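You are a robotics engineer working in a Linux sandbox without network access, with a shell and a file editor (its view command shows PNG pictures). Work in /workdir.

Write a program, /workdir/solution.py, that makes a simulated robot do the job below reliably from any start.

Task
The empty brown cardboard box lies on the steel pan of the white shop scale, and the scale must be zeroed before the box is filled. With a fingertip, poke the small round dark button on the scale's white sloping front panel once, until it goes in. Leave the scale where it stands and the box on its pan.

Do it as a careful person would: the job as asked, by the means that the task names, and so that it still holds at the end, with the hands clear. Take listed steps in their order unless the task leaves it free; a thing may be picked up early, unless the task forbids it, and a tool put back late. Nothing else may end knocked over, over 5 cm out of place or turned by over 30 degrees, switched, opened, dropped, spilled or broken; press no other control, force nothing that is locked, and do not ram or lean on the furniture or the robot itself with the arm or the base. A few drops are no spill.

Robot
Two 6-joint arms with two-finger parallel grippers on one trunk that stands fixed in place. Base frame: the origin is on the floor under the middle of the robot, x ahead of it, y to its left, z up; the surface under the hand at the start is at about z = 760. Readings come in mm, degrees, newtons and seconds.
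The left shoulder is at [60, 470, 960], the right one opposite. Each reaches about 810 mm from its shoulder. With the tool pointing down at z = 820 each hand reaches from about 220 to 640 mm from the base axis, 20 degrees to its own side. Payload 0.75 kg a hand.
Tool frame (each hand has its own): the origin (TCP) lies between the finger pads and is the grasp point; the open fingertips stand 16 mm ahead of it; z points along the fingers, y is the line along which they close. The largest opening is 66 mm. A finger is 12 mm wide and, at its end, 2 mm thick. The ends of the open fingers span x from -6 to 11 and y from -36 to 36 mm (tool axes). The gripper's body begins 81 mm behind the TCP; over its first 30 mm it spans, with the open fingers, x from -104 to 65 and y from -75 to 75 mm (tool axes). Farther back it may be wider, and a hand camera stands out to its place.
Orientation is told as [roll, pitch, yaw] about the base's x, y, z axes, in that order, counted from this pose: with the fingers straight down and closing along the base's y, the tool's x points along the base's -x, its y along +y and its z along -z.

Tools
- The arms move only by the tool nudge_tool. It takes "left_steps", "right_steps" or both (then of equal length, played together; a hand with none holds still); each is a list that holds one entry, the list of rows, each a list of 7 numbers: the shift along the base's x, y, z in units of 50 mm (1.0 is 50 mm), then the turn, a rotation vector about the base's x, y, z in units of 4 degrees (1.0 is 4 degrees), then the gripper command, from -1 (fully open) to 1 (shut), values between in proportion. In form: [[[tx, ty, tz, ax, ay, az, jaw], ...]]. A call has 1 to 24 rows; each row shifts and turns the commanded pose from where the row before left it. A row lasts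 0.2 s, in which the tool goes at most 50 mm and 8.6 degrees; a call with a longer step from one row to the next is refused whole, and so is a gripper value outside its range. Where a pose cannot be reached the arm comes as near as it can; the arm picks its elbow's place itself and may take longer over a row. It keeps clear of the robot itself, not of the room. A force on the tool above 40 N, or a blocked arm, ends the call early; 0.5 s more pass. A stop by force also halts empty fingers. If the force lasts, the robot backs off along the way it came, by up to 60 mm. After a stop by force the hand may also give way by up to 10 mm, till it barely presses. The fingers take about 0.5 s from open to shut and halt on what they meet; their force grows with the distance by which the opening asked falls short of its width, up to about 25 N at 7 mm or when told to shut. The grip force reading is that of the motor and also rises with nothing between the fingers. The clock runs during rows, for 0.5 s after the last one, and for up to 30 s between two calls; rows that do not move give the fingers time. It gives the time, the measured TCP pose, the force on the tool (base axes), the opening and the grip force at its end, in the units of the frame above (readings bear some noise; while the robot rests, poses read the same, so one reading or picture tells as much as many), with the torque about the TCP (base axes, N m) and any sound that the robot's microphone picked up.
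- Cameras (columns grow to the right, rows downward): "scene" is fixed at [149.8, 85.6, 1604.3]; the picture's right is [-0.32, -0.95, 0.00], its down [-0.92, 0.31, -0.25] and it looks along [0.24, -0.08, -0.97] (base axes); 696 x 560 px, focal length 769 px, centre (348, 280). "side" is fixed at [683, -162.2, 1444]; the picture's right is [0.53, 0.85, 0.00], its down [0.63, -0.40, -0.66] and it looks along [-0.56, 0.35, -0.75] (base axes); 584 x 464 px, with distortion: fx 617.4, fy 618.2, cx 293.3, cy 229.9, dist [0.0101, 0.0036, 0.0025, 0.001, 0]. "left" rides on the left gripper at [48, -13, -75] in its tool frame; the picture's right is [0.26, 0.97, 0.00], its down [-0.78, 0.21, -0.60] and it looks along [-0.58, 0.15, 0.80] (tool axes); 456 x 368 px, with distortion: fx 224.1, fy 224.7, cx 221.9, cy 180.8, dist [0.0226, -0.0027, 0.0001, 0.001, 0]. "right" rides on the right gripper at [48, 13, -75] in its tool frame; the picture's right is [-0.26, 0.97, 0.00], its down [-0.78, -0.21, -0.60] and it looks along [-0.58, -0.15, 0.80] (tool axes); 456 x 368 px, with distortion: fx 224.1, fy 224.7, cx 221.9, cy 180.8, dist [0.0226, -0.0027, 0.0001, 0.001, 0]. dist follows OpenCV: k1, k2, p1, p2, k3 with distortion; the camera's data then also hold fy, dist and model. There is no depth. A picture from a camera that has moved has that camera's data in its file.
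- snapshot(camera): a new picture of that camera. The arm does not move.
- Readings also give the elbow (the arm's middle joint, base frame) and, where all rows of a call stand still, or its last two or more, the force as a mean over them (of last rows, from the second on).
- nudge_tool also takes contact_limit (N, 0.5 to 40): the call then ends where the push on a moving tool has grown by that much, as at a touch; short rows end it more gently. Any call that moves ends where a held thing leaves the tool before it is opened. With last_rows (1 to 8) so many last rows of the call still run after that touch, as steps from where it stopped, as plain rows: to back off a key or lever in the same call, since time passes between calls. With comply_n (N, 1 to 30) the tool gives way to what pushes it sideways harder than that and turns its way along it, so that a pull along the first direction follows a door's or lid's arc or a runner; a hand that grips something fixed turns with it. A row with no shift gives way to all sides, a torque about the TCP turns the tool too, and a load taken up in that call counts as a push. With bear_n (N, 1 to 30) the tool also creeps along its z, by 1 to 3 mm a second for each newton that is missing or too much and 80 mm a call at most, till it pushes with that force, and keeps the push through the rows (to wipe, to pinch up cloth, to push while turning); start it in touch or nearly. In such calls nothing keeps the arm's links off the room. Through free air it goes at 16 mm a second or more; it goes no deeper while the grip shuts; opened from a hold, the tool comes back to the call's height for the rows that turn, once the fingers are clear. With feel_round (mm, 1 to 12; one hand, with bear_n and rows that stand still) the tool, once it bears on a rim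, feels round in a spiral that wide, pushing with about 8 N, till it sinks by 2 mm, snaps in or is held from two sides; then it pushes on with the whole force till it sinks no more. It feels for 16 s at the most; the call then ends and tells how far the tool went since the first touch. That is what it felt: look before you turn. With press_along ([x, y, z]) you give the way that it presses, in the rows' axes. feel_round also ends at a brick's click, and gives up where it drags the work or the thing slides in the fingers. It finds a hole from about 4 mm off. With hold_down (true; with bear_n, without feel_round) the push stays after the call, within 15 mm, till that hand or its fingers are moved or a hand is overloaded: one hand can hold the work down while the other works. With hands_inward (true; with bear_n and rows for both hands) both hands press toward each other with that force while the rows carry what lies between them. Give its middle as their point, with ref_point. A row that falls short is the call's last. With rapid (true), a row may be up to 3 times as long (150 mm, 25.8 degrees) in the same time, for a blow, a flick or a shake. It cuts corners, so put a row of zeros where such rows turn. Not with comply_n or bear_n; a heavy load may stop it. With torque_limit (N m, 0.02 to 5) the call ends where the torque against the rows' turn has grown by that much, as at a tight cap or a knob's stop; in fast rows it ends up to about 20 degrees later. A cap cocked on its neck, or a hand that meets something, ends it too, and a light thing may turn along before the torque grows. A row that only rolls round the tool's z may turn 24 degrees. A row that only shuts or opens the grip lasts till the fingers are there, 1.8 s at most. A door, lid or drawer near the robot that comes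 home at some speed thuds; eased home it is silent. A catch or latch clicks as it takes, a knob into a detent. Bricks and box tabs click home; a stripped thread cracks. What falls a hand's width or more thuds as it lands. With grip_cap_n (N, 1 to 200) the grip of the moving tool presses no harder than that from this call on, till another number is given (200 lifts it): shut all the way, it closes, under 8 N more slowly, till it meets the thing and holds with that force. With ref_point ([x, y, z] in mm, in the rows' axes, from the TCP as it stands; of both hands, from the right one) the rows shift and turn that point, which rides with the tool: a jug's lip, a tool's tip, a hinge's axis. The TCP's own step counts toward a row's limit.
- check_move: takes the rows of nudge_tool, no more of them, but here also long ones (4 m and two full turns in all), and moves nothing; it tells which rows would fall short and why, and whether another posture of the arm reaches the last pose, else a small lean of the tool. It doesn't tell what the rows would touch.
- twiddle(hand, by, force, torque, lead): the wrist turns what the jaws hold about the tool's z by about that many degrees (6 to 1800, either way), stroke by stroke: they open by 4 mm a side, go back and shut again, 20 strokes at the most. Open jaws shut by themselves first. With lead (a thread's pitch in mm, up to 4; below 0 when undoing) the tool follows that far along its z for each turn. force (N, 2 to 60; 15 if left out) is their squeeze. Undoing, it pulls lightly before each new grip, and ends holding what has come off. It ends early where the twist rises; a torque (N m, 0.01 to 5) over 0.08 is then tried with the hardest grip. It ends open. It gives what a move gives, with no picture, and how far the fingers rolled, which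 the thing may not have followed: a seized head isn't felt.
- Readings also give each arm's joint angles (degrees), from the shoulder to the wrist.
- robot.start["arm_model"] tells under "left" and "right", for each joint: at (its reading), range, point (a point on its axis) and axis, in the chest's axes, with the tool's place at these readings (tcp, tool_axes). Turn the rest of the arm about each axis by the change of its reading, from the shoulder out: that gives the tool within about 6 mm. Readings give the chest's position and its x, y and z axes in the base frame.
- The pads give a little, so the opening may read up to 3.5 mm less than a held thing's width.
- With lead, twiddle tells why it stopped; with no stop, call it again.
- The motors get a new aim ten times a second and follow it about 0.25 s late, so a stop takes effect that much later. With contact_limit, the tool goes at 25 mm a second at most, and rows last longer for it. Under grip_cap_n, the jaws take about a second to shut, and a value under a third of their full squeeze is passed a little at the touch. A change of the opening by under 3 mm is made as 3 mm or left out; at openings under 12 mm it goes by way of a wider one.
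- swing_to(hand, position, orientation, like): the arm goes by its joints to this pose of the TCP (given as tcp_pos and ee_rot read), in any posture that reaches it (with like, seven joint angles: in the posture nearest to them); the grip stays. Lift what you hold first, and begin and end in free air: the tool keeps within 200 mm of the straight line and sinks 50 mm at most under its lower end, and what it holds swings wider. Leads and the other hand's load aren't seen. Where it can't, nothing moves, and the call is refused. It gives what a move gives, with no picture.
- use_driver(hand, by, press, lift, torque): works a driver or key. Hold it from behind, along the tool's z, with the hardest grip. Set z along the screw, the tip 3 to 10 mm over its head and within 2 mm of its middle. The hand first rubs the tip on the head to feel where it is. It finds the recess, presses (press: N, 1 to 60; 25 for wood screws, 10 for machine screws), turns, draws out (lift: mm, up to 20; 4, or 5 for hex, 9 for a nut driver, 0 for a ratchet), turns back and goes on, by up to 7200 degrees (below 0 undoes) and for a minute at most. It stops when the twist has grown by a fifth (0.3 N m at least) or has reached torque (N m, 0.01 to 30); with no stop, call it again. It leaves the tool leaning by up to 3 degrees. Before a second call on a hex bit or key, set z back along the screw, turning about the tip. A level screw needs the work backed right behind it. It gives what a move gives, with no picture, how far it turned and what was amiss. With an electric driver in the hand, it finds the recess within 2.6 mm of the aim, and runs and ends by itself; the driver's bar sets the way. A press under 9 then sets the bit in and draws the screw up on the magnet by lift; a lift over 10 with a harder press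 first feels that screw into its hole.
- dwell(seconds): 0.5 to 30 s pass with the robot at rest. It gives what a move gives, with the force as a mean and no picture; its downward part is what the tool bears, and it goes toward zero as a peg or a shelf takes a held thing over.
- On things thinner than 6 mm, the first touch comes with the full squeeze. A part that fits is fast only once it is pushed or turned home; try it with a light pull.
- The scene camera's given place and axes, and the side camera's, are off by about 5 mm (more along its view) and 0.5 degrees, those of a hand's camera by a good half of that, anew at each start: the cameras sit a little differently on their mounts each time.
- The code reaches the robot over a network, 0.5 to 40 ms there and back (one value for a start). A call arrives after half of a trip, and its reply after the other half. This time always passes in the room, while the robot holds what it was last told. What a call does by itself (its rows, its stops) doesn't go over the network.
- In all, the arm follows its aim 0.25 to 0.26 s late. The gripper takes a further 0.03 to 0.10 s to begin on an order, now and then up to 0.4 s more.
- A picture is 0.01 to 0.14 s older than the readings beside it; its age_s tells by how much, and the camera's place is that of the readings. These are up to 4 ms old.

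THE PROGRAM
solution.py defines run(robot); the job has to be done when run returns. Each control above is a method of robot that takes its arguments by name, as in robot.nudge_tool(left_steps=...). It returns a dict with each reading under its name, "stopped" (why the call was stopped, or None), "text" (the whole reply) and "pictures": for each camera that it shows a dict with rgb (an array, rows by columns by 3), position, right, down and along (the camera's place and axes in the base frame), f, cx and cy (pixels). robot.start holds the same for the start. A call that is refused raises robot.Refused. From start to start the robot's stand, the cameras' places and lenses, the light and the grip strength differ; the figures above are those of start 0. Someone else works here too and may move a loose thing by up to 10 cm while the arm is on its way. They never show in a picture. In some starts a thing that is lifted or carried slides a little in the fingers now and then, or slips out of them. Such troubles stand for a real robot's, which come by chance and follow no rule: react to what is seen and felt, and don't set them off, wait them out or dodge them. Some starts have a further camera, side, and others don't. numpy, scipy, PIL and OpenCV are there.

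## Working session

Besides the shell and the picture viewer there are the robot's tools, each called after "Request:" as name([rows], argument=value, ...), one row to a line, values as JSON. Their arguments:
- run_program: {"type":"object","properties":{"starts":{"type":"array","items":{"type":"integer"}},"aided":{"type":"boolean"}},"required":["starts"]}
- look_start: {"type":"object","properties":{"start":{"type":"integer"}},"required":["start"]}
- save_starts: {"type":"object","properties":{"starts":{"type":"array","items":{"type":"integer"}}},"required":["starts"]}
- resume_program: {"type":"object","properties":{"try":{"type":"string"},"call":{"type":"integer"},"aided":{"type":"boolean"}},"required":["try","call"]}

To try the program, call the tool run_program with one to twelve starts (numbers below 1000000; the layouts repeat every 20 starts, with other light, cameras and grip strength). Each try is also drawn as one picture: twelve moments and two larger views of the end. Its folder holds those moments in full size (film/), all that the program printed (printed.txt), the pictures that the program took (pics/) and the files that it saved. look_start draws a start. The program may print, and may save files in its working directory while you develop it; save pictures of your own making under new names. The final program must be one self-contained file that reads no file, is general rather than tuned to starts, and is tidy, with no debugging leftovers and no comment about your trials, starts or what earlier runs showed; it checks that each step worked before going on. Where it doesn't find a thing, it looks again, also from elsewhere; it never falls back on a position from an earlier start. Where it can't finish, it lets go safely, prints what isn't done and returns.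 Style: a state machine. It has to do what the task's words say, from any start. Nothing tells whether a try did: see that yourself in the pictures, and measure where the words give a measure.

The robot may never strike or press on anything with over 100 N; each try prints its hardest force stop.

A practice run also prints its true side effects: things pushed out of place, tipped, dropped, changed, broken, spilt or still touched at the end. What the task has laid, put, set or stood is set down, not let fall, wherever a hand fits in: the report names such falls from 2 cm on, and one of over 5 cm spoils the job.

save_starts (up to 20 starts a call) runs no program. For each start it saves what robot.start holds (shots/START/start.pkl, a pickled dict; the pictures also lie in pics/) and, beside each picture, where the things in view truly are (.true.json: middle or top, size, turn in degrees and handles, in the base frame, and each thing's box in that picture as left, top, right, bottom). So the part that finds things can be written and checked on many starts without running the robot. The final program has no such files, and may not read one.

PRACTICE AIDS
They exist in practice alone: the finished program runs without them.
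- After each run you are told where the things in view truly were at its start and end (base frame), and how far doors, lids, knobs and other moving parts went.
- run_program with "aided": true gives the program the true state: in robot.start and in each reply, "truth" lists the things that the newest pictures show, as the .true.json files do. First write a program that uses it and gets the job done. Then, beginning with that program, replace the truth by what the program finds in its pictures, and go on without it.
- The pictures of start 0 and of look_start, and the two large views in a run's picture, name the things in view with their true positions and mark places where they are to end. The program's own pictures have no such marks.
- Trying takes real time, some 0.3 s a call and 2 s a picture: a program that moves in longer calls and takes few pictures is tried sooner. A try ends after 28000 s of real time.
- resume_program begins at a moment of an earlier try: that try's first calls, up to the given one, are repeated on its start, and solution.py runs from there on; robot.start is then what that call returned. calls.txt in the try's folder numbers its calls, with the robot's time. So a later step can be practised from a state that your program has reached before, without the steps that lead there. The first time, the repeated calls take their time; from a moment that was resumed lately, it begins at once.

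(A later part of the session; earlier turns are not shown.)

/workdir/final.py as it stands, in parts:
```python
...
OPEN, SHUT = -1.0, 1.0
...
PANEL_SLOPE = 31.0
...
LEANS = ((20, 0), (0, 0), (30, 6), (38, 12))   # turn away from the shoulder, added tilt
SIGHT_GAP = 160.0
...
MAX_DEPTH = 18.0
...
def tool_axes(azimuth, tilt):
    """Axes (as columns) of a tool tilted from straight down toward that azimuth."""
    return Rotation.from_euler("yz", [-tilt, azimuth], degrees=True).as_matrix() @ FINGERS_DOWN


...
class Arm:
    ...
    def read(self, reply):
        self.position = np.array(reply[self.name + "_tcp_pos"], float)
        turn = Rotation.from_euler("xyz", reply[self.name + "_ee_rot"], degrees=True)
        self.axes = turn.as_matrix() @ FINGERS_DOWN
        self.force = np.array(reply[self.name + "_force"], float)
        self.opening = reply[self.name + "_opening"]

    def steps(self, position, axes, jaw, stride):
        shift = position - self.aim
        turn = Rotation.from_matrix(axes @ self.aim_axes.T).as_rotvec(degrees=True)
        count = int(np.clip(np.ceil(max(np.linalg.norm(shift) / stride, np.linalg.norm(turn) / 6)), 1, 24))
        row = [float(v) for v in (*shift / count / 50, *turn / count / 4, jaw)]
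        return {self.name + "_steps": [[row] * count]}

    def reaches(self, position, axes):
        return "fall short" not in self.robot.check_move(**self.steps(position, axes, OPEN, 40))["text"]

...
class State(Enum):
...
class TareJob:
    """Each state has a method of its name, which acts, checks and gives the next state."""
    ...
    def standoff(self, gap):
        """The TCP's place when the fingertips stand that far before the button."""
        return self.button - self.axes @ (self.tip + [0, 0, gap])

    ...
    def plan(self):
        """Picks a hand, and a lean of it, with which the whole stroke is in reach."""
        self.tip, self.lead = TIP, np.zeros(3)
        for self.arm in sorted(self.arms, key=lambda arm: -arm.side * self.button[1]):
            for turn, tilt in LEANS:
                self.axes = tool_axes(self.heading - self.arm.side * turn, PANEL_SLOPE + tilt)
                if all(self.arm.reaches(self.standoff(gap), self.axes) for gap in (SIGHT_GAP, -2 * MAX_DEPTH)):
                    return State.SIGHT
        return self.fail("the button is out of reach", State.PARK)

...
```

Request:
run_program(starts=[2000,2002])

```text
start 2000: the program ran to its end; ended at 53 s after 61 calls; force stops 0; side effects: none; picture: runs/010_start2000/film.png
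truly, at the start (base frame, mm): shop scale tare button middle [416.0, 20.0, 824.0], slid to -0.0 (shut 0.0, open 2.0); box lid middle [590.0, 84.0, 913.0], turned to -0.0 degrees (shut 0.0, open 98.0); box lid middle [419.0, -444.0, 936.0], turned to -0.0 degrees (shut 0.0, open 98.0); box lid middle [421.0, -453.0, 1001.0], turned to -0.0 degrees (shut 0.0, open 98.0); shop scale middle [570.0, 80.0, 970.0], turned -90.0 degrees; takeaway box middle [416.0, -444.0, 918.0], turned 177.0 degrees; box lid middle [420.0, -453.0, 872.0], turned to -0.0 degrees (shut 0.0, open 98.0); takeaway box middle [417.0, -453.0, 853.0], turned 178.0 degrees; lid right corner tab middle [577.0, 323.0, 761.0], turned to 0.0 degrees (shut 85.0, open 0.0); lid right corner tab middle [583.0, 318.0, 763.0], turned to 0.0 degrees (shut 85.0, open 0.0); box lid middle [422.0, -446.0, 808.0], turned to -0.0 degrees (shut 0.0, open 98.0); takeaway box middle [418.0, -446.0, 789.0], turned 176.0 degrees; lid right flap middle [583.0, 454.0, 763.0], turned to 0.0 degrees (shut 73.0, open 0.0); lid right flap middle [578.0, 459.0, 761.0], turned to 0.0 degrees (shut 73.0, open 0.0)
truly, at the end (base frame, mm): shop scale tare button middle [416.0, 20.0, 824.0], slid to -0.0 (shut 0.0, open 2.0); box lid middle [416.0, -434.0, 1129.0], turned to -0.0 degrees (shut 0.0, open 98.0); box lid middle [418.0, -458.0, 1065.0], turned to -0.0 degrees (shut 0.0, open 98.0); box lid middle [421.0, -453.0, 1001.0], turned to -0.0 degrees (shut 0.0, open 98.0); box lid middle [419.0, -444.0, 936.0], turned to -0.0 degrees (shut 0.0, open 98.0); box lid middle [420.0, -453.0, 872.0], turned to -0.0 degrees (shut 0.0, open 98.0); box lid middle [590.0, 84.0, 913.0], turned to -0.0 degrees (shut 0.0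, open 98.0); box lid middle [422.0, -446.0, 808.0], turned to -0.0 degrees (shut 0.0, open 98.0)
truly, parts that move: shop scale tare button slides from 0 (shut) to 2 (open) mm: -0 at the start, -0 to 2 on the way, -0 at the end; box lid turns from 0 (shut) to 98 (open) degrees: -0 at the start, -0 to -0 on the way, -0 at the end; box lid turns from 0 (shut) to 98 (open) degrees: -0 at the start, -0 to -0 on the way, -0 at the end; box lid turns from 0 (shut) to 98 (open) degrees: -0 at the start, -0 to -0 on the way, -0 at the end; box lid turns from 0 (shut) to 98 (open) degrees: -0 at the start, -0 to -0 on the way, -0 at the end; lid right corner tab turns from 85 (shut) to 0 (open) degrees: 0 at the start, 0 to 0 on the way, 0 at the end; lid right corner tab turns from 85 (shut) to 0 (open) degrees: 0 at the start, 0 to 0 on the way, 0 at the end; box lid turns from 0 (shut) to 98 (open) degrees: -0 at the start, -0 to -0 on the way, -0 at the end
Attempt 1: the button gave no click.
Attempt 1: the display still shows a weight.
Done: the button was poked and the display reads 0.
left head 0.5 tip [ 2.8 -0.5 16.2] btn [420.1  26.5 820.7] [-5.2, -6.1, 81.9] F-6 [-2.2, 1.0, 58.7] F-9 [-1.1, 0.6, 42.8] F-9 [7.2, 4.2, 27.3] F-4 [1.7, 1.4, 14.4] F-3 [0.6, 0.1, 10.6] F-3 [-2.1, -1.1, 5.9] F-7 [-5.7, -2.7, 0.2] F-10 [-5.0, -2.6, -0.3] F-16 [-1.5, -0.5, 85.8] F-6 [-3.0, -3.2, 57.9] F-8 [-3.3, -0.4, 41.9] F-9 [-0.9, -0.4, 24.3] F-9 [-0.5, 0.8, 12.7] F-10 [0.1, 0.6, 8.8] F-10 [0.1, 0.4, 5.5] F-10 [-0.1, 0.1, 2.3] F-11 [0.4, 0.8, 0.6] F-15* [0.5, 0.9, 0.4] F-19*

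start 2002: the program ran to its end; ended at 51 s after 61 calls; force stops 0; side effects: none; picture: runs/010_start2002/film.png
truly, at the start (base frame, mm): shop scale tare button middle [466.0, 20.0, 824.0], slid to -0.0 (shut 0.0, open 2.0); box lid middle [466.0, -434.0, 1129.0], turned to -0.0 degrees (shut 0.0, open 98.0); box lid middle [471.0, -453.0, 1001.0], turned to -0.0 degrees (shut 0.0, open 98.0); box lid middle [469.0, -444.0, 936.0], turned to -0.0 degrees (shut 0.0, open 98.0); box lid middle [468.0, -458.0, 1065.0], turned to -0.0 degrees (shut 0.0, open 98.0); takeaway box middle [466.0, -444.0, 918.0], turned 177.0 degrees; box lid middle [470.0, -453.0, 872.0], turned to -0.0 degrees (shut 0.0, open 98.0); box lid middle [640.0, 84.0, 913.0], turned to -0.0 degrees (shut 0.0, open 98.0); order box middle [640.0, 81.0, 894.0], turned -90.0 degrees; shop scale middle [620.0, 80.0, 970.0], turned -90.0 degrees; box lid middle [472.0, -446.0, 808.0], turned to -0.0 degrees (shut 0.0, open 98.0)
truly, at the end (base frame, mm): shop scale tare button middle [466.0, 20.0, 824.0], slid to -0.0 (shut 0.0, open 2.0); box lid middle [466.0, -434.0, 1129.0], turned to -0.0 degrees (shut 0.0, open 98.0); box lid middle [468.0, -458.0, 1065.0], turned to -0.0 degrees (shut 0.0, open 98.0); box lid middle [471.0, -453.0, 1001.0], turned to -0.0 degrees (shut 0.0, open 98.0); box lid middle [469.0, -444.0, 936.0], turned to -0.0 degrees (shut 0.0, open 98.0); box lid middle [470.0, -453.0, 872.0], turned to -0.0 degrees (shut 0.0, open 98.0)
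truly, parts that move: shop scale tare button slides from 0 (shut) to 2 (open) mm: -0 at the start, -0 to 2 on the way, -0 at the end; box lid turns from 0 (shut) to 98 (open) degrees: -0 at the start, -0 to -0 on the way, -0 at the end; box lid turns from 0 (shut) to 98 (open) degrees: -0 at the start, -0 to -0 on the way, -0 at the end; box lid turns from 0 (shut) to 98 (open) degrees: -0 at the start, -0 to -0 on the way, -0 at the end; box lid turns from 0 (shut) to 98 (open) degrees: -0 at the start, -0 to -0 on the way, -0 at the end; box lid turns from 0 (shut) to 98 (open) degrees: -0 at the start, -0 to -0 on the way, -0 at the end; box lid turns from 0 (shut) to 98 (open) degrees: -0 at the start, -0 to -0 on the way, -0 at the end; box lid turns from 0 (shut) to 98 (open) degrees: -0 at the start, -0 to -0 on the way, -0 at the end
Attempt 1: the button is not where it was first seen.
Attempt 2: the button gave no click.
Attempt 2: the display still shows a weight.
Done: the button was poked and the display reads 0.
left head -0.5 tip [ 1.5 -1.1 15.7] btn [469.5  13.5 824. ] [-6.2, -1.7, 83.9] F-7 [-1.9, -1.0, 57.9] F-10 [-0.6, 0.3, 41.7] F-10 [5.6, 2.9, 27.6] F-3 [0.9, 0.1, 14.2] F-5 [-3.6, -0.6, 7.9] F-9 [-4.6, -1.8, 4.6] F-12 [-3.0, -0.7, 4.4] F-17 [-6.1, -2.2, 83.0] F-8 [-1.2, -0.3, 60.1] F-9 [-1.2, -0.2, 41.8] F-10 [-0.6, -0.9, 24.8] F-11 [-0.4, -0.7, 13.1] F-10 [-0.6, -0.2, 10.2] F-11 [-0.7, 0.3, 5.7] F-12 [-0.3, 0.7, 3.9] F-15* [0.2, 1.0, 3.5] F-18*
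```

```bash
cd /workdir && cat > tailC.py <<'E'

def run(robot):
    j = TareJob(robot)
    a = j.arms[0]
    for p in ([450, 20, 900], [900, 20, 850], [700, -300, 830], [60, 0, 900]):
        r = robot.check_move(**a.steps(np.array(p, float), tool_axes(-20, 31), OPEN, 40))
        print(p, a.reaches(np.array(p, float), tool_axes(-20, 31)), list(r), r['text'][:300])
    global find_button, MAX_ATTEMPTS
    MAX_ATTEMPTS = 1
    find_button = lambda *a: None
    j.run()
E
cat final.py tailC.py > solution.py
```

```text
(no output)
```

Request:
resume_program(try="008_start2000", call=2)

```text
start 2000: the program ran to its end; ended at 18 s after 26 calls; force stops 0; side effects: none; picture: runs/011_start2000/film.png
truly, at the start (base frame, mm): shop scale tare button middle [416.0, 20.0, 824.0], slid to -0.0 (shut 0.0, open 2.0); box lid middle [590.0, 84.0, 913.0], turned to -0.0 degrees (shut 0.0, open 98.0); box lid middle [419.0, -444.0, 936.0], turned to -0.0 degrees (shut 0.0, open 98.0); box lid middle [421.0, -453.0, 1001.0], turned to -0.0 degrees (shut 0.0, open 98.0); shop scale middle [570.0, 80.0, 970.0], turned -90.0 degrees; takeaway box middle [416.0, -444.0, 918.0], turned 177.0 degrees; box lid middle [420.0, -453.0, 872.0], turned to -0.0 degrees (shut 0.0, open 98.0); takeaway box middle [417.0, -453.0, 853.0], turned 178.0 degrees; lid right corner tab middle [577.0, 323.0, 761.0], turned to 0.0 degrees (shut 85.0, open 0.0); lid right corner tab middle [583.0, 318.0, 763.0], turned to 0.0 degrees (shut 85.0, open 0.0); box lid middle [422.0, -446.0, 808.0], turned to -0.0 degrees (shut 0.0, open 98.0); takeaway box middle [418.0, -446.0, 789.0], turned 176.0 degrees; lid right flap middle [583.0, 454.0, 763.0], turned to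 0.0 degrees (shut 73.0, open 0.0); lid right flap middle [578.0, 459.0, 761.0], turned to 0.0 degrees (shut 73.0, open 0.0)
truly, at the end (base frame, mm): shop scale tare button middle [416.0, 20.0, 824.0], slid to -0.0 (shut 0.0, open 2.0); box lid middle [416.0, -434.0, 1129.0], turned to -0.0 degrees (shut 0.0, open 98.0); takeaway box middle [413.0, -434.0, 1111.0], turned 176.0 degrees; box lid middle [418.0, -458.0, 1065.0], turned to -0.0 degrees (shut 0.0, open 98.0); box lid middle [421.0, -453.0, 1001.0], turned to -0.0 degrees (shut 0.0, open 98.0); box lid middle [419.0, -444.0, 936.0], turned to -0.0 degrees (shut 0.0, open 98.0); box lid middle [420.0, -453.0, 872.0], turned to -0.0 degrees (shut 0.0, open 98.0); box lid middle [590.0, 84.0, 913.0], turned to -0.0 degrees (shut 0.0, open 98.0); box lid middle [422.0, -446.0, 808.0], turned to -0.0 degrees (shut 0.0, open 98.0)
truly, parts that move: shop scale tare button slides from 0 (shut) to 2 (open) mm: -0 at the start, -0 to -0 on the way, -0 at the end; box lid turns from 0 (shut) to 98 (open) degrees: -0 at the start, -0 to -0 on the way, -0 at the end; box lid turns from 0 (shut) to 98 (open) degrees: -0 at the start, -0 to -0 on the way, -0 at the end; box lid turns from 0 (shut) to 98 (open) degrees: -0 at the start, -0 to -0 on the way, -0 at the end; box lid turns from 0 (shut) to 98 (open) degrees: -0 at the start, -0 to -0 on the way, -0 at the end; lid right corner tab turns from 85 (shut) to 0 (open) degrees: 0 at the start, 0 to 0 on the way, 0 at the end; lid right corner tab turns from 85 (shut) to 0 (open) degrees: 0 at the start, 0 to 0 on the way, 0 at the end; box lid turns from 0 (shut) to 98 (open) degrees: -0 at the start, -0 to -0 on the way, -0 at the end
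[450, 20, 900] True ['stopped', 'text', 'every row is in reach', 'pictures'] every row is in reach
[900, 20, 850] False ['stopped', 'text', 'left hand would fall short', 'pictures'] left hand would fall short: row 11, 12, 13, 14, 15, 16, 17, 18, 19 (row 11: the arm is stretched; short by 36.0 mm and 2.0 degrees; no clear posture reaches the last pose from here)
[700, -300, 830] False ['stopped', 'text', 'left hand would fall short', 'pictures'] left hand would fall short: row 9, 10, 11, 12, 13, 14, 15, 16, 17, 18, 19 (row 9: the arm is stretched; short by 33.0 mm and 1.0 degrees; no clear posture reaches the last pose from here)
[60, 0, 900] True ['stopped', 'text', 'every row is in reach', 'pictures'] every row is in reach
Attempt 1: no camera shows the button.
Not done, the scale is not zeroed: no camera shows the button.
```

```bash
cd /workdir && python3 - <<'E'
s=open('final.py').read()
old='''        for self.arm in sorted(self.arms, key=lambda arm: -arm.side * self.button[1]):
            for turn, tilt in LEANS:
                self.axes = tool_axes(self.heading - self.arm.side * turn, PANEL_SLOPE + tilt)
                if all(self.arm.reaches(self.standoff(gap), self.axes) for gap in (SIGHT_GAP, -2 * MAX_DEPTH)):
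                    return State.SIGHT
'''
new='''        nearer_first = self.arms if self.button[1] >= 0 else self.arms[::-1]
        for arm in nearer_first:
            for turn, tilt in LEANS:
                self.axes = tool_axes(self.heading - arm.side * turn, PANEL_SLOPE + tilt)
                if all(arm.reaches(self.standoff(gap), self.axes) for gap in (SIGHT_GAP, -2 * MAX_DEPTH)):
                    self.arm = arm
                    return State.SIGHT
'''
assert old in s
open('final.py','w').write(s.replace(old,new))
E
cp final.py solution.py && python3 -m py_compile solution.py && (python3 -m pyflakes solution.py 2>/dev/null; grep -nE "open\(|truth|imwrite|dbg" solution.py; wc -l solution.py; tail -5 solution.py)
```

```text
560 solution.py
        return State.END


def run(robot):
    TareJob(robot).run()
```

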